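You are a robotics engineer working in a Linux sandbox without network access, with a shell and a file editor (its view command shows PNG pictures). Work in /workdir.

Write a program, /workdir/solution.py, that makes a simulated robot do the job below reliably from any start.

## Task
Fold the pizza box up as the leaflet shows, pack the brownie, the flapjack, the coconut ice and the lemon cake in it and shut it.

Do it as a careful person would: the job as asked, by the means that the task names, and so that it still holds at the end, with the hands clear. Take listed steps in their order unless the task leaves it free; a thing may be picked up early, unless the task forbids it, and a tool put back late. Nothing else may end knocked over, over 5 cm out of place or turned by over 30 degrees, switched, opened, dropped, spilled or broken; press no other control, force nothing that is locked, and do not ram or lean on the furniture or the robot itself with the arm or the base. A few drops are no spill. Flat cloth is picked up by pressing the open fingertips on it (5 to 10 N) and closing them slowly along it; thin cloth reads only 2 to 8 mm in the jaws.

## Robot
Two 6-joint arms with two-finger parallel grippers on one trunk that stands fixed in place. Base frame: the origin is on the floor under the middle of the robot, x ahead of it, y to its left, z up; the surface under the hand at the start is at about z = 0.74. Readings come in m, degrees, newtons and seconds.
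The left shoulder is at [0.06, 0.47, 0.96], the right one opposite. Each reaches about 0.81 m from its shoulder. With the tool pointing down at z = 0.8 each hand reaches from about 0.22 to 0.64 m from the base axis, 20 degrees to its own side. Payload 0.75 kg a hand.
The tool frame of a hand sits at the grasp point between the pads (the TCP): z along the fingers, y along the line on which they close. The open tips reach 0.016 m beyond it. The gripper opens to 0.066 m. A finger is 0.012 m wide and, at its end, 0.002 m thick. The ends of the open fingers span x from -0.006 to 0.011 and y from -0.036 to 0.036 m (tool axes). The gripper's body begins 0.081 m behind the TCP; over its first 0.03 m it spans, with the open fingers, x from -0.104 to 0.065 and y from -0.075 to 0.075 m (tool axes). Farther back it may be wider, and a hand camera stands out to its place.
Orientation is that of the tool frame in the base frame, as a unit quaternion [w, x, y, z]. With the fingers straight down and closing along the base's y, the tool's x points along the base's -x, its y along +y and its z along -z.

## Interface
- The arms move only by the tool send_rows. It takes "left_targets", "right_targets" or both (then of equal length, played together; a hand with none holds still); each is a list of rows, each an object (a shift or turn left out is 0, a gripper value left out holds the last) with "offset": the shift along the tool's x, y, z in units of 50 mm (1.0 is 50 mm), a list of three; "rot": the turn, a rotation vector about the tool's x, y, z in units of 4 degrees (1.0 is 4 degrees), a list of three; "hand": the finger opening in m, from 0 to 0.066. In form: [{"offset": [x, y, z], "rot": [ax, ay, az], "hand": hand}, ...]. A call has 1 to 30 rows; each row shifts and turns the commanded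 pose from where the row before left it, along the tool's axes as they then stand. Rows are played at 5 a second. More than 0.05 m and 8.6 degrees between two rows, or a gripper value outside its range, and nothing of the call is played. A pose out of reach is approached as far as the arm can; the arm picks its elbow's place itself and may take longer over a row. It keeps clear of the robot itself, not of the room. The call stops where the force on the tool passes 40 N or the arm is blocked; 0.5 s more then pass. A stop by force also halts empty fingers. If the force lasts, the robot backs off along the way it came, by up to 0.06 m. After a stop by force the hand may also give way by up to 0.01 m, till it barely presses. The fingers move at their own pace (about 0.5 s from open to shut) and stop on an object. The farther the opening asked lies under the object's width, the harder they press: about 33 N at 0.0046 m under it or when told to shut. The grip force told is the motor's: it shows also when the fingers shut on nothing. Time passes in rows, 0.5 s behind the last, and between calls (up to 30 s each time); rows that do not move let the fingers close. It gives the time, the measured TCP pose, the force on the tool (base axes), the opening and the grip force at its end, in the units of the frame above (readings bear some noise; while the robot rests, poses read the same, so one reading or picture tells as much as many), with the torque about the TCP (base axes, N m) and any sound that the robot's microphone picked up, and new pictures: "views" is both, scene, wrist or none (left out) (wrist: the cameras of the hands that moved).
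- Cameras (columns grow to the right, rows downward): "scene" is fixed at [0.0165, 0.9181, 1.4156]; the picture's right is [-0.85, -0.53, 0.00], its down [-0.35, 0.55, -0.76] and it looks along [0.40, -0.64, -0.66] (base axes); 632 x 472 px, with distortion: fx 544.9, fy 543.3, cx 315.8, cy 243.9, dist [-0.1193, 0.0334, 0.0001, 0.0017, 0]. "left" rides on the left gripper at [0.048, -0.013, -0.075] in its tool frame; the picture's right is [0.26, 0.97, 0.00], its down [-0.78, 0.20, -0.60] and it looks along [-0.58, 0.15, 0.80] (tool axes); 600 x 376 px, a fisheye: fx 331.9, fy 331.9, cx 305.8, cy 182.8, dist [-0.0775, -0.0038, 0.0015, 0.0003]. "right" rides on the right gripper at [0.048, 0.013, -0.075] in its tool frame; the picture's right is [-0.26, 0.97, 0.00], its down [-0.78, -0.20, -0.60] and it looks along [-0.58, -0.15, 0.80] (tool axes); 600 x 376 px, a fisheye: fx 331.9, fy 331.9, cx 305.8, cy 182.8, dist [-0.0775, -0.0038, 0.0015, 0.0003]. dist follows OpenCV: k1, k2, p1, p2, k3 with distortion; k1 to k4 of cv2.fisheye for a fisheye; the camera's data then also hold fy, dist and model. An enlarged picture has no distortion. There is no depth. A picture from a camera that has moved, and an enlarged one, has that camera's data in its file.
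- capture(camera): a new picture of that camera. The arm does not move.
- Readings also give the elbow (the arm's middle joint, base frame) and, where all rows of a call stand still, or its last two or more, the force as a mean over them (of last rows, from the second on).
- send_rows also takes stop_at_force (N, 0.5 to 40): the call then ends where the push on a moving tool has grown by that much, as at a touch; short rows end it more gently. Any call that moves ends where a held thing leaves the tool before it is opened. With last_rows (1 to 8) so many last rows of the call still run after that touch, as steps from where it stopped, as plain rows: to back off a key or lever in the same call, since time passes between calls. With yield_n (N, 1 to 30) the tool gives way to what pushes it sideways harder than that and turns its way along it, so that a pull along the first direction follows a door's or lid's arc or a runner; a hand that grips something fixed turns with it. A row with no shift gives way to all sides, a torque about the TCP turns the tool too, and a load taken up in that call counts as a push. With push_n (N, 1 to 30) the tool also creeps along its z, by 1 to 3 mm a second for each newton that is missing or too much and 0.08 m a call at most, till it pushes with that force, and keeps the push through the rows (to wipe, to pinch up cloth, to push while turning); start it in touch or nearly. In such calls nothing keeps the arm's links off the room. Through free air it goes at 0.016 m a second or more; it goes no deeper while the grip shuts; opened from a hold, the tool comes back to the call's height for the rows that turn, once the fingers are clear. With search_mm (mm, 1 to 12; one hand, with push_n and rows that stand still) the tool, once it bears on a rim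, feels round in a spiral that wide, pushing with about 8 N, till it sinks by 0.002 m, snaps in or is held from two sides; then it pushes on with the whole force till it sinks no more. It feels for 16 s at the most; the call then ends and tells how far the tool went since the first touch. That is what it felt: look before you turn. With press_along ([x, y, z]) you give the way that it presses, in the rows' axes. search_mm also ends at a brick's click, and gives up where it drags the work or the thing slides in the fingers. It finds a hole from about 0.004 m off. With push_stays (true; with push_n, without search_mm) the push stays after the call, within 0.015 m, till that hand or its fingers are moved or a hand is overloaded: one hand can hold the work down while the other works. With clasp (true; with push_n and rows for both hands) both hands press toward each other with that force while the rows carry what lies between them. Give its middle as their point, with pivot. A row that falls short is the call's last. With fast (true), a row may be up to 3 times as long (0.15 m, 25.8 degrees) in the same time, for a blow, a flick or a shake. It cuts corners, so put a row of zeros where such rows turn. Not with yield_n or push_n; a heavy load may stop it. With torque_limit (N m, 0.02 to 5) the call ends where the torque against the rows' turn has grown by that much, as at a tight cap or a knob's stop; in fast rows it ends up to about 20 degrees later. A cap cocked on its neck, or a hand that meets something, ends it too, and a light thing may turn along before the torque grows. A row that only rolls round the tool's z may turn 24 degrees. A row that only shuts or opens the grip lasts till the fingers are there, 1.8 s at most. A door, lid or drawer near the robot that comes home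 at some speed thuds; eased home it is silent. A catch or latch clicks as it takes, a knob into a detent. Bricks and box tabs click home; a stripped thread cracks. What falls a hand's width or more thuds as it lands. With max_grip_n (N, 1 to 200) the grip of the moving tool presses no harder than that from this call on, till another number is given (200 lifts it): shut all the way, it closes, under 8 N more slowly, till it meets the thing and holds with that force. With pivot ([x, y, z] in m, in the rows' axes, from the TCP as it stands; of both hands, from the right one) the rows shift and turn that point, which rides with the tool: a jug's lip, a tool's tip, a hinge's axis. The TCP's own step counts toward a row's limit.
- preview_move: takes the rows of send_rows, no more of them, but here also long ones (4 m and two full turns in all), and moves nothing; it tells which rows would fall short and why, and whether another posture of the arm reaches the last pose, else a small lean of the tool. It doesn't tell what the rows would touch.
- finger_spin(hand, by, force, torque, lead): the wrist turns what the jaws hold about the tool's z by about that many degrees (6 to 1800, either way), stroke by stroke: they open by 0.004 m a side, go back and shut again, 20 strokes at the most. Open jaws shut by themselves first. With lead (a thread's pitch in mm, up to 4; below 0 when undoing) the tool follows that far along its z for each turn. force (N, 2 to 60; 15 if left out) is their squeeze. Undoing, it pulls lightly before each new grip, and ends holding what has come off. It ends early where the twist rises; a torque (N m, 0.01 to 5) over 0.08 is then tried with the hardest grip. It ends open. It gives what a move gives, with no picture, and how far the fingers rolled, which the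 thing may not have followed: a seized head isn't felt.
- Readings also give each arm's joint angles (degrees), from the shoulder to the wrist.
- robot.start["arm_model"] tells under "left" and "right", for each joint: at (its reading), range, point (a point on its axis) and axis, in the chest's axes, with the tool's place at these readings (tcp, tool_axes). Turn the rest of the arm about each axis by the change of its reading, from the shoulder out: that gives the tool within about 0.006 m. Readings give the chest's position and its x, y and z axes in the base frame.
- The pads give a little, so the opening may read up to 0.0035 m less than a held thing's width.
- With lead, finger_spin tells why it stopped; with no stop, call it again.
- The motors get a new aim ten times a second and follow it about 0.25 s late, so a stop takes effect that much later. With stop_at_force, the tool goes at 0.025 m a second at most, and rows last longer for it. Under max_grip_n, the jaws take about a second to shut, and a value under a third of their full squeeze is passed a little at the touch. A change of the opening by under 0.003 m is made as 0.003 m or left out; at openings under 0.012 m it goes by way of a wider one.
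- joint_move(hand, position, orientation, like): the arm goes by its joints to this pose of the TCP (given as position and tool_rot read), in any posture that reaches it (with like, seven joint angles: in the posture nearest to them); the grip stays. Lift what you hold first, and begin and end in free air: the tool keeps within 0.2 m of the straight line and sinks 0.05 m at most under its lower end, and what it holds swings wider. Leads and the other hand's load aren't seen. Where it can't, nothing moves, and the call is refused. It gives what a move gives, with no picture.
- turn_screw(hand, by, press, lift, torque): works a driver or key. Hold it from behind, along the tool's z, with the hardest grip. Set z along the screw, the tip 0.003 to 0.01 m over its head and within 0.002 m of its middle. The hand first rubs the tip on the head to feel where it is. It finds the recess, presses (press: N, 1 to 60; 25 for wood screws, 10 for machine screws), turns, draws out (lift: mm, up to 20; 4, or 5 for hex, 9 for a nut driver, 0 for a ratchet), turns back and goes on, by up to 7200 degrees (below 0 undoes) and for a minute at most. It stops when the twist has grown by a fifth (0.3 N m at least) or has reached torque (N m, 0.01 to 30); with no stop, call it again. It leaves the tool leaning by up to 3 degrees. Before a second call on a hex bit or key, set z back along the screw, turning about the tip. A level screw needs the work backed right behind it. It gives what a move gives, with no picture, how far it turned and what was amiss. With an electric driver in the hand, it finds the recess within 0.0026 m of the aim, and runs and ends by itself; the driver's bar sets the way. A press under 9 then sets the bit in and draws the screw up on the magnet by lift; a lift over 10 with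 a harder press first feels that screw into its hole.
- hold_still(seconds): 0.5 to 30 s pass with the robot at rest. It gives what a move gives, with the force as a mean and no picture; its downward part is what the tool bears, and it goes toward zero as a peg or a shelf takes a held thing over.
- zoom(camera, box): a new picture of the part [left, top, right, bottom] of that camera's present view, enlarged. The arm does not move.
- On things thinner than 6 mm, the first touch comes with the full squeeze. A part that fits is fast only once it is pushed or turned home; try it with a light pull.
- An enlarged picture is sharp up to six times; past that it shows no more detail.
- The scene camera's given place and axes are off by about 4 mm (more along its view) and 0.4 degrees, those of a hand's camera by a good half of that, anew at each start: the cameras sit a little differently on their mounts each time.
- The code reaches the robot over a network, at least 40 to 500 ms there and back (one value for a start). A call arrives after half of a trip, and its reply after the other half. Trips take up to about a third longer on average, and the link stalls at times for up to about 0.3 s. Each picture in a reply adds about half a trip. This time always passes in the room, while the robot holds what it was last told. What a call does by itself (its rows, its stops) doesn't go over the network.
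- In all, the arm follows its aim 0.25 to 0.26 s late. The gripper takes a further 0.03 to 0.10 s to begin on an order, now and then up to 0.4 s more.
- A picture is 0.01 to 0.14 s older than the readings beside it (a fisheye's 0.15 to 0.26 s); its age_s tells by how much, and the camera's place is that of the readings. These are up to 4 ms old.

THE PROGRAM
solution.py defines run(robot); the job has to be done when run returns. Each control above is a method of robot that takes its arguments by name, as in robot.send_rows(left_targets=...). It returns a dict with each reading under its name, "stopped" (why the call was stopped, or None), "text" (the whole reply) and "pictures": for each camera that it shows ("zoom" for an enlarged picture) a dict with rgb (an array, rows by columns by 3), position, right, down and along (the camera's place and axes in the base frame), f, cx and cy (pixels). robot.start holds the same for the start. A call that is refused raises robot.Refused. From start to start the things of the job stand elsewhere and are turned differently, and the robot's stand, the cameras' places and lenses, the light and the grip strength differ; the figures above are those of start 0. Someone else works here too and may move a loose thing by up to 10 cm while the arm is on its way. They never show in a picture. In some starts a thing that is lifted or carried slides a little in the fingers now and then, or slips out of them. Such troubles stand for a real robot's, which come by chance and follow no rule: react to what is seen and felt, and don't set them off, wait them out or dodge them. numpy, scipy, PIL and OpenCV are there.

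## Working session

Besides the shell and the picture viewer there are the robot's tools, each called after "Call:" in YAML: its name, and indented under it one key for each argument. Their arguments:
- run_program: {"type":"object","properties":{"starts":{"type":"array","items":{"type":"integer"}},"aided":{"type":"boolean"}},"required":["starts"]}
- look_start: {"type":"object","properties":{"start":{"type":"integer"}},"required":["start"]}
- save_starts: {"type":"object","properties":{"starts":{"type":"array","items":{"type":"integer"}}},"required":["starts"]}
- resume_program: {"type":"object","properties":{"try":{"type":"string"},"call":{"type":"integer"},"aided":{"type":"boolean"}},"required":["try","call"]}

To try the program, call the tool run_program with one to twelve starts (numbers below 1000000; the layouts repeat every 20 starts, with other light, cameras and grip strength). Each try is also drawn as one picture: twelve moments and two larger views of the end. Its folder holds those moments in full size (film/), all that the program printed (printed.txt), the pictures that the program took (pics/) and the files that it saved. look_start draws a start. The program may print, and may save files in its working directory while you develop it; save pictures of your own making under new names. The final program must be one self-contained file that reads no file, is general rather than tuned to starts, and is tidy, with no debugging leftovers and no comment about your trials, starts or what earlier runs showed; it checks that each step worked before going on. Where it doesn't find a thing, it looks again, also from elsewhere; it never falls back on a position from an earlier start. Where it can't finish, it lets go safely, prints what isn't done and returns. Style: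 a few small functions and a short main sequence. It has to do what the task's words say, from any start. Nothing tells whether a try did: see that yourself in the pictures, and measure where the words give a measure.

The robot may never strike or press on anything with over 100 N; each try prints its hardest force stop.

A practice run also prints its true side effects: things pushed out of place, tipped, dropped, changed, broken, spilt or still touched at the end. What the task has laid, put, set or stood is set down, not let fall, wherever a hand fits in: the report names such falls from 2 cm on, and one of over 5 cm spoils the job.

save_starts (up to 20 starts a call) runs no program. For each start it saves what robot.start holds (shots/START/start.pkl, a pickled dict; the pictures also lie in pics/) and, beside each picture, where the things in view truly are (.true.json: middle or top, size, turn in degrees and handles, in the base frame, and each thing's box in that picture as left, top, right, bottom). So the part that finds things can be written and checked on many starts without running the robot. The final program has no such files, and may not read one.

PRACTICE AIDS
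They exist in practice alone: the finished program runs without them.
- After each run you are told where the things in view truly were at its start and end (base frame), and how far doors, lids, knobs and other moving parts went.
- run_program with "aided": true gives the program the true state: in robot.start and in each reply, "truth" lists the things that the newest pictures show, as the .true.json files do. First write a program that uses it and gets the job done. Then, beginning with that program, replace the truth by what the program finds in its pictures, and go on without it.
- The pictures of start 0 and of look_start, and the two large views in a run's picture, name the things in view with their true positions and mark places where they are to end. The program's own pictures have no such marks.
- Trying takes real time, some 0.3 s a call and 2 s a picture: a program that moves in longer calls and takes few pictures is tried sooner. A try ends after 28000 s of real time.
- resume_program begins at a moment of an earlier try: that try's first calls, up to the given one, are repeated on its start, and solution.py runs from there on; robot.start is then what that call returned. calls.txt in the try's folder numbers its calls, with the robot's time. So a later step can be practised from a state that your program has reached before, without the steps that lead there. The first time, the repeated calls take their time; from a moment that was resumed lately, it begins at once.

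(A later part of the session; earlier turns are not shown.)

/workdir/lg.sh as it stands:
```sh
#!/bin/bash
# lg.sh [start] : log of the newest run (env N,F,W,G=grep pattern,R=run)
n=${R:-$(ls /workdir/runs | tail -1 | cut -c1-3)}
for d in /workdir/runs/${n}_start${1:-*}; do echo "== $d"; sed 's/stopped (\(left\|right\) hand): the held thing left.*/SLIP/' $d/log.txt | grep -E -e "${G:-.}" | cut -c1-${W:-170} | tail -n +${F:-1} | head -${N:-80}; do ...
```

```bash
cd /workdir; N=140 W=120 ./lg.sh 18
```

```text
== /workdir/runs/031_start18
--- near side
l#5 @284,187,123 e-1,-2,1 F2,-2,-0 M-1,1 a-0,1 g66.1/0 
  seen [ 1.3  0.2 -0.2] n 136 [392. 191.   3.] {}
l#8 @284,186,9 e-0,2,1 F-0,-0,2 M-2,2 a1,2 g66.1/0 
l#9 @284,186,9 e-1,3,-2 F0,1,1 M3,4 a3,3 g66.1/0 
l#10 @284,186,9 e-1,1,-2 F-0,1,0 M-2,2 a4,0 g66.1/0 
l#11 @284,186,9 e-2,2,-2 F-1,1,1 M-3,-4 a4,2 g66.1/0 
l#12 @284,186,1 e-2,2,2 F0,7,27 M-5,82 a2,7 g65.5/0 
l#13 @284,186,1 e-2,2,2 F-2,7,23 M17,-47 a1,9 g65.8/0 
l#14 @287,186,1 e-2,2,2 F-4,8,20 M26,-66 a3,10 g59.2/7 
l#15 @287,186,1 e-2,2,2 F-5,8,21 M26,-63 a3,10 g59.2/8 
l#16 @286,186,1 e1,1,1 F-8,2,22 M17,-13 a1,7 g58.8/7 [393,190,2] 
l#17 @286,186,1 e1,1,1 F-8,1,24 M-10,58 a1,5 g59.2/8 
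l#18 @286,186,1 e-0,1,2 F-8,2,24 M18,-21 a1,5 g54.2/13 [394,190,3] 
l#19 @286,186,1 e-0,1,2 F-9,2,28 M-8,44 a1,4 g54.2/13 
l#20 @286,186,4 e3,2,1 F-11,1,27 M23,-71 a2,-7 g54.2/12 NS=5 [397,188,1] 
l#21 @286,186,6 e4,2,-0 F-12,1,28 M23,-70 a5,-16 g54.2/12 NS=8 [398,187,0] 
l#22 @287,186,8 e6,3,-0 F-12,-1,28 M-1,-72 a8,-22 g53.9/12 NS=12 [401,185,-1] 
l#23 @287,186,10 e8,4,-1 F-12,-2,28 M-1,-77 a11,-32 g53.9/12 NS=15 [403,184,-2] 
l#24 @288,186,13 e12,6,-2 F-12,-4,31 M-4,-77 a16,-45 g53.6/11 NS=19 [406,184,-3] 
l#26 @308,195,14 e-0,0,0 F1,0,0 M-1,2 a1,1 g52.8/0 NS=5 [416,186,-4] 
l#27 @333,191,91 e-1,-1,-1 F0,1,-2 M-6,0 a0,0 g65.8/0 [420,186,-3] 
l#28 @284,186,123 e1,-1,0 F2,-2,0 M0,-1 a-0,2 g65.8/0 
  seen [ 1.2  0.4 -0. ] n 135 [420. 186.  -3.] {'NS': 5}
l#31 @312,192,13 e-1,-0,-1 F1,-1,1 M3,3 a2,4 g65.8/0 
l#32 @312,192,1 e-1,1,2 F2,2,30 M19,102 a-0,6 g65.5/0 
l#33 @312,192,1 e-1,1,2 F-2,3,20 M10,-9 a-3,8 g65.5/0 
l#34 @315,192,1 e-1,1,2 F-4,6,24 M18,-67 a0,9 g60.2/8 [419,185,-3] 
l#35 @315,192,1 e-1,1,2 F-4,6,23 M15,-70 a0,9 g60.2/7 
l#36 @315,192,1 e-0,1,2 F-9,2,24 M13,-21 a-0,7 g60.2/7 
l#37 @315,192,1 e-0,1,1 F-8,2,29 M-5,69 a1,6 g60.2/8 [420,185,-4] 
l#38 @315,192,1 e-1,1,1 F-9,3,27 M12,-26 a2,5 g57.7/20 
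l#39 @315,192,1 e-1,1,1 F-8,2,30 M14,-18 a2,5 g57.7/20 
l#40 @315,192,4 e1,2,1 F-9,1,27 M16,-65 a1,-5 g57.7/19 NS=10 [421,184,-4] 
l#41 @315,192,6 e2,2,0 F-11,2,28 M5,-72 a6,-10 g57.4/19 NS=14 [422,183,-5] 
l#42 @315,192,8 e3,2,0 F-11,-0,27 M8,-78 a8,-18 g57.0/19 NS=18 [423,182,-6] 
l#43 @316,192,10 e4,3,-0 F-11,-3,28 M-8,-76 a11,-25 g57.0/18 NS=21 [425,181,-6] 
l#44 @317,192,13 e6,4,-1 F-11,-2,29 M-16,-73 a14,-36 g56.7/16 NS=26 [426,180,-7] 
l#45 @318,192,15 e8,5,-1 F-13,-5,32 M-26,-64 a18,-45 g56.0/15 NS=32 [429,180,-8] 
l#46 @320,192,18 e8,7,-3 F-12,-6,30 M-17,-57 a22,-49 g49.3/5 NS=34 [433,180,-8] 
l#48 @324,199,20 e1,0,-1 F1,-0,-0 M5,-3 a-0,-2 g54.2/0 NS=12 [435,180,-8] 
l#49 @312,192,123 e0,0,-0 F2,-2,-0 M0,1 a1,2 g66.1/0 
  seen [0.8 1.7 0.1] n 115 [435. 180.  -8.] {'NS': 12}
l#52 @328,197,22 e0,-1,2 F0,-0,1 M5,4 a-0,-0 g66.1/0 
l#53 @328,197,22 e1,-1,-0 F-0,0,1 M4,-4 a-1,1 g66.1/0 
l#54 @328,197,22 e1,-1,-1 F0,-1,1 M2,4 a-0,2 g66.1/0 
l#55 @328,197,22 e1,1,-2 F1,-1,0 M1,2 a1,-0 g66.1/0 
l#56 @328,197,4 e-2,3,1 F-0,-1,20 M3,-64 a1,1 g65.8/0 
l#57 @331,196,4 e-1,3,1 F-1,1,19 M8,-59 a-3,0 g58.4/7 [434,180,-8] 
l#58 @331,196,4 e-1,3,1 F-3,1,20 M-2,-61 a0,1 g58.1/7 
l#59 @330,196,4 e0,3,1 F0,1,21 M6,-58 a-0,-0 g58.1/8 
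l#60 @330,196,4 e0,3,1 F1,0,21 M12,-61 a-0,-0 g58.1/7 
l#61 @330,196,4 e0,3,1 F1,0,22 M10,-63 a-0,-0 g58.1/12 
l#62 @330,196,4 e0,3,1 F2,1,22 M6,-67 a-0,-0 g58.1/13 
l#63 @330,196,4 e0,3,1 F-0,3,22 M-1,-67 a1,-2 g57.7/12 
l#64 @330,196,6 e0,3,1 F-1,2,22 M12,-69 a-1,-4 g57.7/12 NS=17 
l#65 @331,196,8 e0,3,1 F-3,0,23 M6,-56 a5,-4 g57.4/12 NS=22 
l#66 @331,196,10 e0,3,1 F-3,1,22 M14,-70 a4,-8 g57.0/12 NS=26 
l#67 @332,196,12 e-2,3,0 F-7,1,24 M11,-51 a12,-8 g52.8/12 NS=31 
l#68 @333,196,15 e-3,3,-0 F-8,1,24 M-6,-58 a14,-15 g51.1/9 NS=36 
l#69 @335,196,18 e-5,3,-1 F-8,0,24 M-7,-42 a19,-14 g48.6/9 NS=42 [435,180,-8] 
l#70 @338,195,20 e-5,3,-1 F-9,2,25 M-3,-34 a20,-16 g48.3/8 NS=49 
l#71 @340,195,22 e-5,4,-0 F-8,1,23 M-13,-23 a21,-12 g47.3/12 NS=55 
l#72 @332,196,12 e-3,4,0 F-2,-1,14 M6,-18 a11,-5 g47.3/7 NS=29 [436,180,-9] 
l#73 @328,197,14 e-1,3,1 F0,0,14 M-3,-31 a8,-8 g64.8/0 NS=25 [440,179,-9] 
l#74 @352,193,91 e-3,1,-4 F-0,0,-1 M-3,-5 a4,-2 g66.1/0 
l#75 @328,197,123 e1,-0,-1 F2,-2,-1 M-6,1 a0,2 g66.1/0 
  seen [2.  0.5 0.6] n 95 [440. 179.  -9.] {'NS': 25}
l#78 @337,195,33 e-1,-0,-1 F0,0,1 M4,1 a-1,1 g66.1/0 
l#79 @337,195,33 e-1,-1,-1 F0,0,-0 M1,0 a-2,2 g66.1/0 
l#80 @337,195,33 e-1,1,-2 F0,1,1 M-4,-5 a2,1 g66.1/0 
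l#81 @337,195,33 e-1,1,-2 F-1,1,0 M-4,-3 a3,2 g66.1/0 
l#82 @337,195,4 e-0,1,1 F0,1,21 M10,-72 a-0,2 g65.5/0 
l#83 @341,194,4 e-0,1,2 F-2,1,18 M8,-44 a2,3 g58.4/7 
l#84 @341,194,4 e-0,1,2 F-2,1,18 M7,-47 a2,3 g58.4/8 
l#85 @340,194,4 e0,1,1 F-1,0,20 M-2,-49 a2,3 g58.4/8 
l#86 @340,194,4 e0,1,1 F-1,2,22 M1,-50 a2,3 g58.4/7 
l#87 @340,194,4 e0,0,2 F-0,2,22 M7,-60 a-0,2 g58.4/13 
l#88 @340,194,4 e0,0,2 F-1,2,22 M4,-70 a-0,2 g58.4/13 
l#89 @340,194,4 e0,0,1 F-2,2,19 M-4,-60 a-1,0 g58.1/13 
l#90 @341,194,6 e1,1,1 F-2,1,21 M7,-66 a4,-3 g57.7/12 NS=31 
l#91 @341,194,8 e-0,1,1 F-3,2,23 M3,-61 a6,-6 g55.3/9 NS=36 
l#92 @342,194,10 e-2,1,1 F-5,2,24 M2,-59 a10,-8 g51.8/9 NS=40 
l#93 @343,194,12 e-3,1,-0 F-6,-2,23 M27,-52 a20,-13 g49.7/7 NS=46 
l#94 @345,194,15 e-4,1,-1 F-6,-4,23 M30,-52 a30,-21 g47.3/7 NS=52 [441,179,-9] 
l#95 @347,193,19 e-6,2,-2 F-9,-7,25 M24,-45 a36,-27 g45.1/7 NS=58 
l#96 @349,193,21 e-6,2,-2 F-8,-7,26 M1,-32 a39,-32 g44.4/5 NS=65 
l#97 @352,193,22 e-8,4,-2 F-9,-5,25 M21,-20 a43,-24 g41.6/12 NS=70 [442,179,-9] 
l#98 @342,194,10 e3,9,0 F0,2,11 M-3,-12 a12,-4 g40.3/3 NS=45 [449,185,-9] 
l#99 @337,195,11 e5,6,1 F1,0,10 M4,-28 a11,-6 g65.5/0 NS=35 [455,182,-8] 
l#100 @356,192,90 e1,1,0 F-1,1,-1 M-3,-4 a5,-4 g66.1/0 
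l#101 @337,195,123 e0,-1,-1 F2,-2,-1 M-2,5 a-0,2 g66.1/0 
  seen [ 2.7  0.2 -0.1] n 97 [455. 182.  -8.] {'NS': 35}
l#104 @357,197,41 e-0,-0,-1 F-2,1,0 M4,4 a2,1 g66.1/0 
l#105 @357,197,4 e-1,-1,1 F-1,-0,24 M14,-76 a-1,2 g65.5/0 
l#106 @360,196,4 e-0,-1,1 F-2,2,19 M-2,-58 a-2,1 g56.7/4 NS=38 
l#107 @360,196,4 e2,-1,1 F-0,2,18 M4,-59 a-2,-0 g52.2/5 NS=45 
l#108 @358,196,3 e5,-1,1 F6,-4,12 M3,-47 a-6,-4 g48.6/7 NS=49 [454,183,-8] 
l#109 @358,196,3 e5,-1,1 F8,-4,16 M7,-57 a-6,-5 g47.9/7 [454,184,-8] 
l#110 @358,196,3 e4,-1,1 F9,-3,16 M10,-55 a-6,-5 g46.5/7 NS=52 [453,184,-8] 
l#111 @358,196,3 e4,-1,1 F6,-3,21 M0,-61 a-6,-5 g46.5/7 
l#112 @358,196,4 e5,-1,1 F2,0,24 M-6,-78 a-8,-6 g46.2/6 
l#113 @359,196,6 e5,-1,0 F0,0,24 M1,-79 a-2,-9 g44.1/2 NS=60 
l#115 @360,194,8 e0,1,0 F-1,2,1 M-6,-4 a2,-0 g50.4/0 NS=35 [463,181,-7] 
l#116 @357,197,123 e-1,1,1 F4,-3,0 M2,6 a-2,2 g66.1/0 
  seen [ 2.   0.7 -0.1] n 112 [463. 181.  -7.] {'NS': 35}
l#119 @364,194,41 e-2,1,1 F-1,-1,0 M3,1 a1,2 g66.1/0 
l#120 @364,194,41 e-2,2,-2 F-0,1,1 M-1,-7 a2,2 g66.1/0 
l#121 @364,194,41 e-2,2,-2 F-2,2,-0 M-3,-1 a2,2 g66.1/0 
l#122 @364,194,41 e-1,1,-3 F-2,1,1 M1,2 a2,2 g66.1/0 
l#123 @364,194,4 e1,-0,1 F-2,3,21 M16,-67 a-1,2 g65.5/0 
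l#124 @367,194,4 e3,-1,1 F-2,4,19 M2,-56 a-0,2 g52.8/4 NS=44 
l#125 @367,194,4 e5,-1,1 F-0,2,18 M8,-50 a-2,2 g48.3/5 NS=51 
l#126 @365,194,3 e9,-2,1 F8,-2,13 M13,-46 a-6,-4 g45.5/5 NS=54 
l#127 @366,194,85 e4,-3,2 F-0,-0,-1 M-7,2 a-1,-4 g66.1/0 NS=35 [465,181,-7] 
l#128 @364,194,123 e2,0,0 F4,-2,-1 M-2,-1 a-2,-0 g66.1/0 
  seen [ 1.8  0.9 -0. ] n 112 [465. 181.  -7.] {'NS': 35}
l#131 @366,194,41 e-2,1,-0 F1,-1,2 M8,1 a-1,-2 g66.1/0 
l#132 @366,194,41 e-5,4,-5 F-2,1,1 M-2,-1 a6,7 g66.1/0 
l#133 @366,194,41 e-2,1,-2 F-2,0,-0 M2,0 a5,5 g66.1/0 
l#134 @366,194,41 e-0,1,-2 F-0,-0,-1 M9,5 a1,2 g66.1/0 
l#135 @366,194,4 e1,0,2 F-2,2,21 M12,-60 a-1,4 g65.1/0 
l#136 @369,194,4 e3,-0,1 F-3,3,19 M13,-49 a-1,3 g54.9/4 NS=42 
l#137 @369,194,4 e5,-0,1 F-0,2,15 M-4,-48 a-4,1 g50.0/5 NS=50 
l#138 @367,194,3 e8,-1,1 F6,-1,12 M3,-45 a-8,-5 g45.8/7 NS=53 
l#139 @367,194,3 e8,-1,1 F7,-3,17 M0,-59 a-7,-6 g45.8/6 
l#140 @367,194,3 e8,-1,1 F7,-3,17 M4,-60 a-7,-6 g45.8/6 [464,181,-7] 
l#141 @367,194,3 e8,-1,1 F5,-2,19 M-3,-80 a-7,-6 g45.8/6 
l#142 @367,194,4 e8,-1,1 F2,1,23 M1,-79 a-5,-5 g45.1/5 NS=55 
l#144 @368,193,6 e1,-0,0 F0,0,0 M-4,-1 a-0,-2 g52.2/0 NS=35 [469,180,-7] 
l#145 @366,194,123 e2,1,-1 F3,-3,-0 M-1,3 a-1,-1 g66.1/0 
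  seen [0.9 0.6 0.5] n 111 [469. 180.  -7.] {'NS': 35}
l#148 @369,192,41 e-3,1,-0 F-0,-1,1 M1,3 a-1,1 g66.1/0 
l#149 @369,192,41 e-3,3,-4 F-2,1,0 M-6,-2 a3,3 g66.1/0 
l#150 @369,192,41 e-2,2,-2 F-3,2,0 M-4,-4 a5,4 g66.1/0 
l#151 @369,192,41 e-0,0,-1 F-2,2,1 M-3,0 a3,3 g66.1/0 
l#152 @369,192,4 e2,-2,2 F-1,1,22 M8,-78 a-2,2 g65.5/0 
l#153 @372,192,4 e3,-2,2 F-2,2,16 M2,-40 a-1,2 g55.6/5 NS=43 [468,180,-7] 
l#154 @372,192,4 e5,-2,1 F1,1,13 M2,-39 a-2,2 g50.4/5 NS=50 
l#155 @370,192,3 e8,-2,1 F7,-3,12 M5,-43 a-6,-6 g47.9/7 NS=53 
```

View /workdir/start0/pics/000_scene.png

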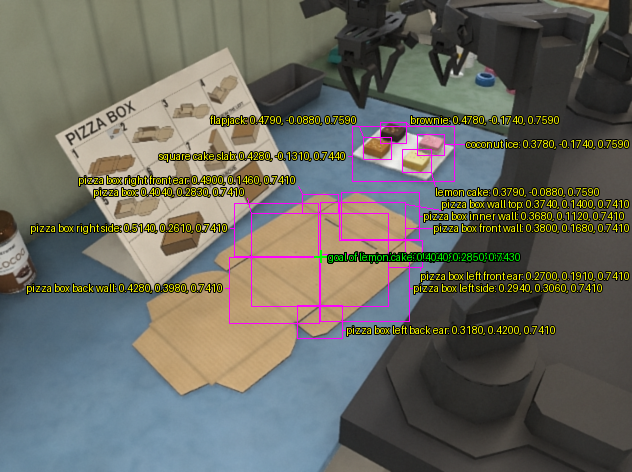

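```bash
cd /workdir; ls runs | tail -14; ls dev/old; R=031 N=400 W=110 ./lg.sh 38 | awk '/seen|---/ || /fw=|nw=|fl=|stopp/' | head -150
```

```text
025_start78
026_start18
026_start38
026_start78
027_start18
027_start38
027_start78
028_start18
029_start18
029_start38
030_start18
030_start38
031_start18
031_start38
base.py
cal.py
core.py
dbg.py
e1.py
e2.py
fing.py
--- near wing
  seen [-2.9  2.2 -0.5] n 137 [392. 191.   3.] {}
  seen [-1.8  2.5 -0.5] n 141 [392. 191.   3.] {}
l#28 @283,434,4 e-2,3,-0 F-11,-5,36 M20,-82 a-2,2 g50.8/15 nw=6 
l#29 @283,434,6 e-2,3,-0 F-14,-5,35 M14,-83 a-1,-0 g50.6/14 nw=11 
l#30 @283,434,8 e-2,3,-1 F-14,-5,34 M11,-83 a-0,-2 g50.3/13 nw=15 
l#31 @284,434,10 e-2,3,-1 F-15,-5,32 M18,-75 a-2,-4 g50.0/11 nw=20 
l#32 @284,434,12 e-1,4,-1 F-15,-4,35 M14,-64 a1,-7 g49.6/10 nw=25 [390,191,2] 
l#34 @284,438,13 e-2,0,1 F-3,0,1 M-1,-6 a1,-1 g49.4/0 nw=8 [391,191,2] 
  seen [-2.5  3.  -0.1] n 136 [393. 190.   2.] {'nw': 8}
l#52 @286,435,4 e-1,2,-0 F-10,-3,33 M24,-74 a-0,-1 g51.2/12 nw=14 
l#53 @287,435,6 e-1,3,-1 F-12,-3,33 M18,-76 a-1,-2 g50.8/11 nw=19 
l#54 @287,435,8 e-1,3,-1 F-14,-4,36 M10,-78 a1,-4 g50.5/10 nw=24 
l#56 @288,438,9 e-0,-0,-0 F0,0,2 M3,-13 a0,-3 g50.3/0 nw=9 [393,191,2] 
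  seen [-1.6  2.8  0.3] n 138 [395. 190.   1.] {'nw': 9}
l#73 @291,436,4 e-1,1,-0 F-12,-2,32 M14,-72 a3,2 g49.3/12 nw=15 
l#74 @291,436,6 e-1,1,-0 F-12,-1,34 M2,-72 a5,0 g49.1/11 nw=19 
l#75 @292,436,8 e-1,1,-1 F-14,-2,32 M9,-70 a5,2 g48.7/10 nw=24 
l#76 @292,436,10 e-1,1,-1 F-15,-2,35 M3,-67 a8,1 g48.4/9 nw=29 
l#77 @293,436,12 e0,1,-1 F-14,-4,30 M7,-55 a8,-2 g47.9/12 nw=34 
l#78 @295,436,14 e1,2,-1 F-15,-3,33 M-4,-48 a9,-5 g47.2/8 nw=41 
l#80 @297,437,15 e-2,-0,1 F-1,0,1 M-2,-4 a-0,2 g46.2/0 nw=18 [396,190,1] 
  seen [-1.8  1.9 -0.5] n 137 [397. 190.   1.] {'nw': 18}
l#97 @299,436,6 e-4,1,0 F-5,0,28 M4,-64 a4,8 g47.9/8 nw=24 
l#98 @299,436,8 e-4,1,0 F-6,-2,25 M16,-52 a5,9 g47.3/9 nw=29 
l#99 @300,436,9 e-4,1,-0 F-8,-2,23 M11,-48 a8,7 g46.9/10 nw=34 
l#100 @301,436,12 e-4,1,-0 F-8,-2,24 M12,-42 a10,7 g46.4/8 nw=40 
l#101 @303,436,14 e-5,1,-1 F-11,-4,25 M11,-36 a13,6 g45.0/9 nw=46 
l#102 @305,436,16 e-5,1,-1 F-12,-2,24 M-3,-21 a15,3 g43.5/8 nw=54 [397,189,1] 
l#103 @307,436,18 e-2,3,-1 F-12,-2,23 M0,-10 a15,2 g39.9/10 nw=58 [400,190,0] 
l#104 @351,437,77 e2,1,6 F-1,0,-2 M-2,-3 a12,-8 g65.9/0 nw=27 [407,189,-1] 
  seen [-1.6  2.7 -0.3] n 141 [407. 189.  -1.] {'nw': 27}
l#117 @319,439,4 e-2,2,0 F1,-1,23 M13,-71 a0,0 g48.4/10 nw=29 
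l#118 @319,439,6 e-1,2,0 F-1,-1,25 M13,-60 a1,3 g47.9/7 nw=34 
l#119 @320,439,8 e-2,2,-0 F-3,0,28 M8,-59 a2,-0 g47.0/11 nw=40 
l#120 @321,439,9 e-2,2,-0 F-3,-1,28 M2,-54 a3,0 g46.2/8 nw=45 
l#121 @322,439,11 e-2,2,-1 F-5,-1,25 M12,-40 a3,1 g45.1/10 nw=52 
l#122 @324,439,13 e-4,2,-1 F-7,-2,25 M15,-38 a4,7 g41.5/9 nw=58 
l#123 @326,439,15 e-5,2,-1 F-8,-1,25 M16,-31 a5,9 g38.0/5 nw=64 [408,189,-1] 
l#125 @318,441,22 e-1,0,-1 F-1,0,-0 M-4,-3 a0,2 g47.0/0 nw=31 [414,189,-2] 
  seen [-1.5  2.3  0.2] n 135 [414. 189.  -2.] {'nw': 31}
l#140 @330,439,4 e2,2,0 F-4,-0,21 M3,-46 a2,-1 g57.1/12 nw=33 
l#141 @331,439,6 e1,2,0 F-3,0,21 M3,-39 a1,2 g54.5/11 nw=39 
l#142 @332,439,8 e1,2,-0 F-4,1,23 M-3,-40 a3,-0 g51.7/12 nw=45 
l#143 @333,439,9 e-0,2,-0 F-8,1,25 M-2,-33 a5,0 g48.8/9 nw=51 
l#144 @334,439,11 e-2,2,-0 F-8,0,23 M-3,-24 a4,3 g45.4/9 nw=57 
l#145 @337,439,13 e-3,2,-1 F-9,2,26 M-12,-20 a5,3 g42.3/7 nw=64 
l#146 @339,439,15 e-4,2,-0 F-11,-1,26 M4,6 a6,9 g39.0/9 nw=75 
l#147 @343,439,16 e-1,2,1 F-8,-0,24 M16,13 a6,-0 g35.6/9 nw=90 
l#148 @345,438,16 e2,2,-3 F-8,-0,16 M-6,-2 a6,-5 g25.4/0 nw=102 [417,188,-3] 
l#149 @394,437,70 e4,-2,-1 F-4,-0,-0 M9,4 a6,-10 g65.5/0 B=-2 nw=49 lid=-5 [487,184,-2 tilt10] 
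  seen [24.8  5.9  3.4] n 15 [404. 188.  -3.] {'B': -3, 'nw': 49, 'lid': -4}
l#161 @342,437,12 e1,-0,0 F-8,-2,23 M1,-38 a3,3 g47.7/0 B=-0 nw=51 
l#162 @347,436,14 e1,-0,0 F-8,-2,24 M7,-28 a3,3 g40.6/0 nw=74 [416,182,-4] 
l#163 @353,436,15 e1,-0,0 F-8,-1,22 M16,-1 a5,-1 g33.0/0 nw=96 
l#164 @357,436,11 e1,-0,0 F-9,-1,22 M-1,7 a4,2 g22.0/0 nw=113 
l#165 @361,436,7 e0,-0,0 F-9,-2,22 M12,12 a3,1 g10.2/0 nw=129 
l#167 @332,437,4 e5,0,0 F1,-2,11 M1,-37 a2,-2 g65.8/0 nw=71 [421,182,-5] 
--- far wing
  seen [-1.2  0.   0.5] n 144 [421. 182.  -5.] {'NS': 1, 'nw': 71}
l#184 @534,419,4 e-2,1,-0 F16,-4,29 M4,73 a11,5 g54.8/18 fw=6 [415,183,-5] 
l#185 @534,419,6 e-4,1,-0 F17,-2,30 M15,81 a10,3 g54.5/18 fw=11 [413,184,-5] 
l#186 @533,419,8 e-4,2,-1 F18,-1,30 M16,76 a10,12 g54.2/17 fw=15 
l#187 @533,419,10 e-5,2,-1 F16,-2,32 M14,78 a8,14 g53.8/15 fw=21 [412,184,-5] 
l#188 @532,419,13 e-8,3,-1 F14,-1,35 M15,76 a-4,21 g53.4/14 fw=25 [415,181,-3] 
l#189 @530,419,16 e-12,5,-4 F5,3,37 M2,57 a-33,20 g44.8/0 fw=6 
  seen [-0.1 -0.  -0.3] n 142 [411. 180.  -3.] {'nw': 71, 'fw': 6}
l#207 @518,419,4 e-0,1,0 F13,-1,30 M13,76 a5,1 g61.3/21 fw=12 
l#208 @518,419,6 e-1,1,-0 F15,-0,30 M18,76 a5,5 g60.9/20 fw=18 [410,181,-3] 
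l#209 @518,419,8 e-3,1,-1 F14,-1,28 M13,76 a4,7 g55.5/14 fw=23 [408,180,-3] 
l#210 @517,419,10 e-3,1,-1 F16,0,30 M18,68 a2,10 g55.0/11 fw=28 
l#211 @516,419,13 e-5,1,-1 F14,2,34 M27,65 a-6,16 g54.2/14 fw=34 [411,178,-2] 
l#212 @514,419,16 e-6,2,-2 F11,2,34 M38,58 a-29,8 g52.6/9 fw=44 [412,178,-1] 
l#213 @512,420,20 e-8,1,-3 F12,1,34 M15,18 a-67,5 g49.6/8 fw=53 [415,175,0] 
l#214 @509,420,22 e-8,2,-4 F14,-0,33 M1,-8 a-69,8 g46.1/7 fw=59 [417,174,2] 
l#216 @505,422,25 e-1,0,-0 F-0,0,0 M-3,3 a-1,1 g50.0/0 fw=28 [415,174,2] 
  seen [-0.7 -0.5 -0.4] n 147 [415. 174.   2.] {'nw': 71, 'fw': 28}
l#225 @498,421,4 e-3,1,1 F3,0,1 M-5,2 a4,-3 g52.4/1 fw=30 [412,173,2] 
l#228 @499,421,78 e5,-1,13 F-0,0,-1 M1,-1 a-1,-15 g65.6/0 fw=28 [408,171,3] 
  seen [-0.8  0.4  0.5] n 152 [408. 171.   3.] {'nw': 71, 'fw': 28}
l#238 @481,421,4 e1,1,1 F2,-1,17 M2,37 a4,-8 g57.9/10 fw=30 
l#240 @481,421,4 e2,1,1 F2,-1,24 M-1,65 a5,-8 g55.0/12 fw=32 
l#241 @481,421,6 e2,1,1 F4,-0,18 M2,38 a4,-6 g52.2/8 fw=39 
l#242 @480,421,8 e3,1,-0 F8,0,18 M8,34 a-1,-4 g49.8/5 fw=44 
l#243 @468,421,81 e2,2,-2 F2,-1,-0 M1,2 a-0,-0 g65.7/0 fw=28 [404,170,5] 
  seen [-0.7  0.4 -0.3] n 137 [404. 170.   5.] {'nw': 71, 'fw': 28}
l#256 @473,422,4 e2,-3,1 F3,-0,15 M-1,43 a0,-13 g51.0/7 fw=31 
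l#258 @472,422,78 e-0,-4,0 F1,-1,-2 M2,-2 a-4,-5 g65.8/0 fw=28 [400,169,6] 
  seen [-1.3  0.8 -0.5] n 137 [400. 169.   6.] {'nw': 71, 'fw': 28}
l#271 @464,422,4 e2,-1,1 F3,-2,15 M-8,28 a6,-8 g54.9/7 fw=31 
l#274 @464,422,6 e2,-0,0 F6,-1,19 M2,44 a3,-4 g51.6/8 fw=38 
l#275 @463,422,8 e2,-0,-0 F7,-1,18 M5,37 a2,-3 g49.4/6 fw=44 
l#276 @462,422,10 e1,0,-0 F10,-1,18 M11,32 a-1,0 g48.1/6 fw=50 
l#277 @460,422,12 e1,0,-1 F10,0,22 M7,38 a-15,3 g45.5/5 fw=57 [401,169,7] 
l#278 @438,416,83 e3,0,3 F2,0,-1 M-3,0 a-0,-3 g66.0/0 fw=28 [396,167,8] 
  seen [-1.2  1.  -0.4] n 138 [396. 167.   8.] {'nw': 71, 'fw': 28}
l#291 @451,423,4 e1,-1,1 F4,-1,14 M-4,19 a3,-11 g55.0/8 fw=31 [395,167,8] 
l#292 @451,423,4 e1,-1,1 F3,-2,18 M-8,48 a3,-11 g51.4/6 fw=33 
l#293 @450,422,78 e0,-2,0 F0,-0,-2 M3,-2 a-3,-4 g66.0/0 fw=28 [391,167,9] 
  seen [-1.9  0.4 -0.5] n 138 [391. 167.   9.] {'nw': 71, 'fw': 28}
l#302 @442,423,4 e-1,1,1 F1,0,0 M3,8 a4,-6 g54.7/0 fw=31 [389,166,9] 
l#305 @443,423,78 e-1,0,4 F-1,1,-1 M2,-2 a-2,-8 g66.0/0 fw=28 [385,165,10] 
--- flap
  seen [-2.5 -0.1 -0.2] n 52 [385. 165.  10.] {'nw': 71, 'fw': 28}
l#321 @326,488,4 e-4,-4,-0 F-2,8,16 M-34,-12 a-2,4 g54.0/16 fl=7 [395,161,12] 
l#322 @327,488,6 e-4,-8,-1 F-2,10,22 M-54,-5 a-11,-0 g53.7/15 fl=11 [401,159,13] 
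l#323 @327,488,8 e-4,-11,-1 F-3,14,35 M-78,-14 a-18,-2 g53.5/15 fl=15 [407,157,14] 
l#324 @327,487,10 e-4,-13,-2 F-2,13,34 M-69,-6 a-28,-5 g53.2/14 fl=19 [412,157,15] 
l#325 @327,486,12 e-4,-14,-2 F-2,14,35 M-53,-13 a-36,-8 g52.6/19 fl=24 [418,156,16] 
l#326 @327,485,15 e-4,-16,-2 F1,13,34 M-42,0 a-42,-14 g51.9/16 fl=31 [424,155,17] 
l#328 @322,469,13 e-0,0,0 F0,-1,5 M-22,-5 a0,0 g49.1/0 fl=10 [426,149,17] 
  seen [-41.9   4.2  -6.2] n 12 [428. 145.  17.] {'nw': 71, 'fl': 10, 'fw': 28}
l#344 @333,457,4 e0,2,1 F-8,1,24 M-74,-13 a6,3 g61.4/12 fl=12 
l#345 @333,456,6 e0,2,0 F-11,2,28 M-78,5 a8,3 g60.9/13 fl=18 
l#346 @333,456,8 e0,2,1 F-8,5,24 M-64,-3 a7,2 g60.3/14 fl=24 
l#347 @333,455,10 e1,3,0 F-8,6,22 M-35,6 a9,3 g57.8/13 fl=30 
l#348 @334,454,13 e1,3,1 F-7,8,24 M-44,10 a7,-0 g56.6/12 fl=36 [429,146,17] 
l#349 @334,452,15 e1,4,-0 F-3,6,15 M-8,12 a4,-1 g50.0/7 fl=41 [431,143,17] 
l#350 @335,450,18 e2,1,-1 F-1,9,19 M-24,10 a-6,-8 g46.6/2 fl=45 [435,137,18] 
l#351 @345,415,80 e6,-3,2 F-1,1,-1 M4,-3 a2,-11 g65.6/0 fl=18 [438,131,18] 
  seen [-3.4 -0.6 -0.3] n 51 [438. 131.  18.] {'nw': 71, 'fl': 18, 'fw': 28}
l#363 @336,441,4 e-2,1,0 F-3,1,17 M-52,-7 a4,3 g59.4/12 fl=19 
l#364 @336,440,6 e-1,1,0 F-6,2,23 M-61,-9 a4,4 g58.7/12 fl=25 
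l#365 @336,440,8 e-1,1,1 F-4,2,22 M-50,-4 a4,4 g57.0/12 fl=31 
l#366 @336,439,10 e-2,4,-0 F-4,4,20 M-20,-3 a4,6 g51.7/10 fl=35 
l#367 @337,437,12 e-2,6,-0 F-1,7,20 M-28,-6 a-4,5 g49.4/8 fl=40 
l#368 @337,436,14 e-3,6,-1 F0,7,19 M-26,4 a-5,4 g47.1/6 fl=47 [440,131,18] 
l#369 @338,433,17 e-4,7,-1 F0,11,24 M-19,-5 a-7,3 g44.1/7 fl=53 [443,130,19] 
l#370 @339,430,18 e-6,8,-1 F-1,12,25 M-14,17 a-6,7 g40.0/10 fl=57 [446,127,19] 
l#371 @352,390,76 e1,-1,-2 F-0,0,-1 M0,-1 a1,2 g66.0/0 fl=26 [448,117,19] 
  seen [-2.9 -0.2 -0. ] n 51 [448. 117.  19.] {'nw': 70, 'fl': 26, 'fw': 28}
l#386 @340,423,4 e-2,1,0 F-4,-1,20 M-55,-20 a2,4 g57.8/10 fl=27 
l#387 @340,423,6 e-1,1,1 F-2,1,21 M-38,-22 a4,6 g55.5/12 fl=34 
l#388 @340,422,8 e-2,4,0 F-3,3,21 M-45,-3 a2,6 g50.0/9 fl=38 
l#389 @341,421,10 e-3,5,-0 F-1,4,21 M-31,-11 a-3,7 g48.3/7 fl=43 [449,118,19] 
l#390 @341,419,12 e-3,6,-0 F-0,8,20 M-28,7 a-3,8 g45.9/6 fl=49 
l#391 @342,417,14 e-3,7,-1 F0,10,24 M-26,9 a-9,8 g43.5/5 fl=55 
l#392 @343,415,16 e-5,10,-1 F-0,12,28 M-13,15 a-9,12 g40.3/10 fl=62 [450,117,20] 
l#393 @344,412,17 e-5,10,0 F-0,14,28 M-5,28 a-13,14 g38.3/11 fl=70 [451,116,20] 
l#394 @345,409,17 e-6,11,1 F-1,13,28 M4,30 a-6,15 g37.0/12 fl=76 
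l#395 @341,419,12 e-5,-3,-1 F1,-1,7 M-16,1 a-6,3 g34.0/7 fl=48 [456,105,20] 
l#396 @339,425,14 e-5,-0,1 F-0,-1,12 M-32,-4 a-6,4 g65.3/0 fl=37 [458,102,20] 
  seen [-3.7 -0.3  0. ] n 48 [458. 102.  20.] {'nw': 70, 'fl': 37, 'fw': 28}
l#404 @345,402,4 e1,-4,0 F-2,-1,20 M-56,-13 a3,-3 g48.2/3 fl=54 
l#406 @344,404,3 e2,-8,0 F2,-6,14 M-49,-6 a-2,-10 g44.5/4 fl=60 
l#407 @345,403,76 e-2,-0,-6 F-1,-0,-2 M4,3 a-2,-1 g66.0/0 fl=37 [459,101,20] 
  seen [-3.7 -0.6  0. ] n 55 [459. 101.  20.] {'nw': 70, 'fl': 37, 'fw': 28}
l#414 @346,401,4 e0,-1,0 F-4,-1,19 M-58,-7 a2,-2 g54.7/3 fl=43 
l#415 @346,401,4 e1,-4,0 F-4,-3,19 M-53,-5 a1,-6 g48.6/3 fl=53 
l#416 @345,403,3 e3,-7,0 F1,-7,14 M-47,-6 a-3,-9 g45.0/4 fl=58 
```

```bash
cd /workdir; ls runs/030_start18; tail -60 runs/030_start18/solution.py 2>/dev/null; R=030 N=45 W=110 ./lg.sh 18
```

```text
calls.txt
film
film.png
log.txt
pics
printed.txt
solution.py
view0007.pkl
view0027.pkl
view0047.pkl
view0067.pkl
view0085.pkl
view0101.pkl
view0123.pkl
view0143.pkl
view0168.pkl
    """Both hands and the box, from the cache if this start has been surveyed before."""
    left, right = Hand(robot, 'left'), Hand(robot, 'right')
    file = f'/workdir/cache/cal{START}.pkl'
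    VERBOSE[0] = False
    park(right)
    if os.path.exists(file):
        place, left.offsets, left.mount_error, right.offsets, right.mount_error = pickle.load(open(file, 'rb')); box = Box(place)
    else:
        box = calibrate(left, right)
        pickle.dump((box.place, left.offsets, left.mount_error, right.offsets, right.mount_error), open(file, 'wb'))
    VERBOSE[0] = True
    return left, right, box
PRESS, GRIP, DRAG = 19, 11, 0
def locate(box, hand):
    view = hand.look()
    box.folds.update(KNOWN)
    seen, nudge, cov, support = view.fit(box, (8, 3), (0.5, 0.15), {})
    t = true_box().place
    box.place = seen.place if support > 40 and abs(seen.place - t).max() < 5 else t
def trial(hand, box, name, skew=0, tw0=0, tw1=0, G=11, P=22, drag=0, load=0.55):
    hand.travel(*straddle(box, name, 0, 20, 0, OPEN, z=70)[:3], height=70); box.place[:2] = true_box().place[:2]
    width = WIDTH[name.split()[-1]]
    inside = (62.5 - 6 * abs(sin(skew))) * cos(skew) - width
    _, cr, out, _ = PANELS[name]
    e = box.axes() @ vec(cos(out), sin(out), 0)
    def at(lean, gap, press=0, opening=None, z=0, tw=0):
        R = tool(box.place[2] - (90 if out % 180 == 0 else 0) + skew)
        n = R[:, 1] * np.sign(R[:, 1] @ e)
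        L = rot(np.cross(e, Z), lean)
        R, n = L @ rot(n, tw0 + tw) @ R, L @ n
        return box.at(*cr, 3 + z + 6 * abs(sin(tw0 + tw))) - inside * e + n * gap / 2, R, gap if opening is None else opening, push(-press * (Z + drag * e), -n * gap / 2)
    angle = lambda lean: lean + np.degrees(np.arcsin(inside / width * sin(lean)))
    gap = lambda lean: 61.5 - (inside + width - inside * cos(lean) - width * cos(angle(lean) - lean))
    share = lambda: 0.5 + (1000 * np.array(hand.reply['left_moment']) @ np.cross(Z, e) + 16 * hand.force @ e) / (hand.gap * max(hand.force[2], 5))
    low, press = -3.8, P - 9
    hand.move(at(low, OPEN, z=10), max_grip_n=G); hand.settle()
    hand.move(at(low, OPEN), at(low, OPEN, press))
    while (share() < load or hand.force[2] < P - 3) and low < 1 and press < 45:
        low += 0.3 * (share() < load); press += 0.5 * (P - hand.force[2])
        hand.move(at(low, OPEN, press))
    s = share()
    hand.move(at(low, gap(0), press, 48)); hand.grip(48, G); g = hand.gap; last = 0; F = hand.force; F0 = F; sq = hand.squeeze
    for lean, tw in ((2, 0), (3, tw1), (8, tw1), (11, tw1), (14, tw1), (19, tw1)):
        press += 0.5 * (P - hand.force[2])
        ok = hand.move(at(lean, gap(lean), press, 48, tw=tw))
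        if KNOWN[name] < lean - 1 or not ok: break
        last, F = KNOWN[name], hand.force
    p, R = hand.goal()
    hand.move((p + 5 * Z, R, OPEN, FREE), (p - 45 * R[:, 2], R, OPEN, FREE))
    return f's{s:.1f} g{g:.0f} /{sq:.0f} F{F0 @ e:.0f},{F0[2]:.0f} F{F @ e:.0f},{F[2]:.0f} held {last:.0f} {"" if ok else hand.reply["stopped"]} => {KNOWN[name]:.1f}'
def run(robot):
    robot = Counted(robot)
    hand, right, box = calibrated(robot)
    VERBOSE[0] = False
    G = {18: 21, 38: 27}[START]
    for name in ['near side', 'near wing', 'far side', 'far wing', 'flap']:
        for test in (dict(G=G, P=29), dict(G=G, P=29, drag=0.3), dict(G=33, P=32)):
            hand.travel(*straddle(box, name, 0, 20, 0, OPEN, z=120)[:3]); locate(box, hand)
            log(name, test, trial(hand, box, name, **test))
            if KNOWN[name] > 2: break
== /workdir/runs/030_start18
near side {'G': 21, 'P': 29} s1.0 g59 /20 F4,29 F7,28 held 17  => 3.0
near wing {'G': 21, 'P': 29} s1.1 g57 /20 F2,27 F5,32 held 28  => 8.0
far side {'G': 21, 'P': 29} s1.1 g54 /15 F3,16 F9,28 held 14  => 0.4
far side {'G': 21, 'P': 29, 'drag': 0.3} s0.8 g62 /17 F11,25 F11,25 held 0 None => 1.4
far side {'G': 33, 'P': 32} s1.1 g55 /18 F2,21 F9,29 held 15  => 0.5
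far wing {'G': 21, 'P': 29} s1.1 g59 /20 F4,25 F12,25 held 21  => 5.8
flap {'G': 21, 'P': 29} s1.0 g61 /20 F-2,27 F4,23 held 14  => 0.3
flap {'G': 21, 'P': 29, 'drag': 0.3} s0.7 g65 /20 F14,31 F13,31 held 11 None => 0.1
flap {'G': 33, 'P': 32} s1.1 g55 /18 F2,22 F4,24 held 14  => 0.4
```

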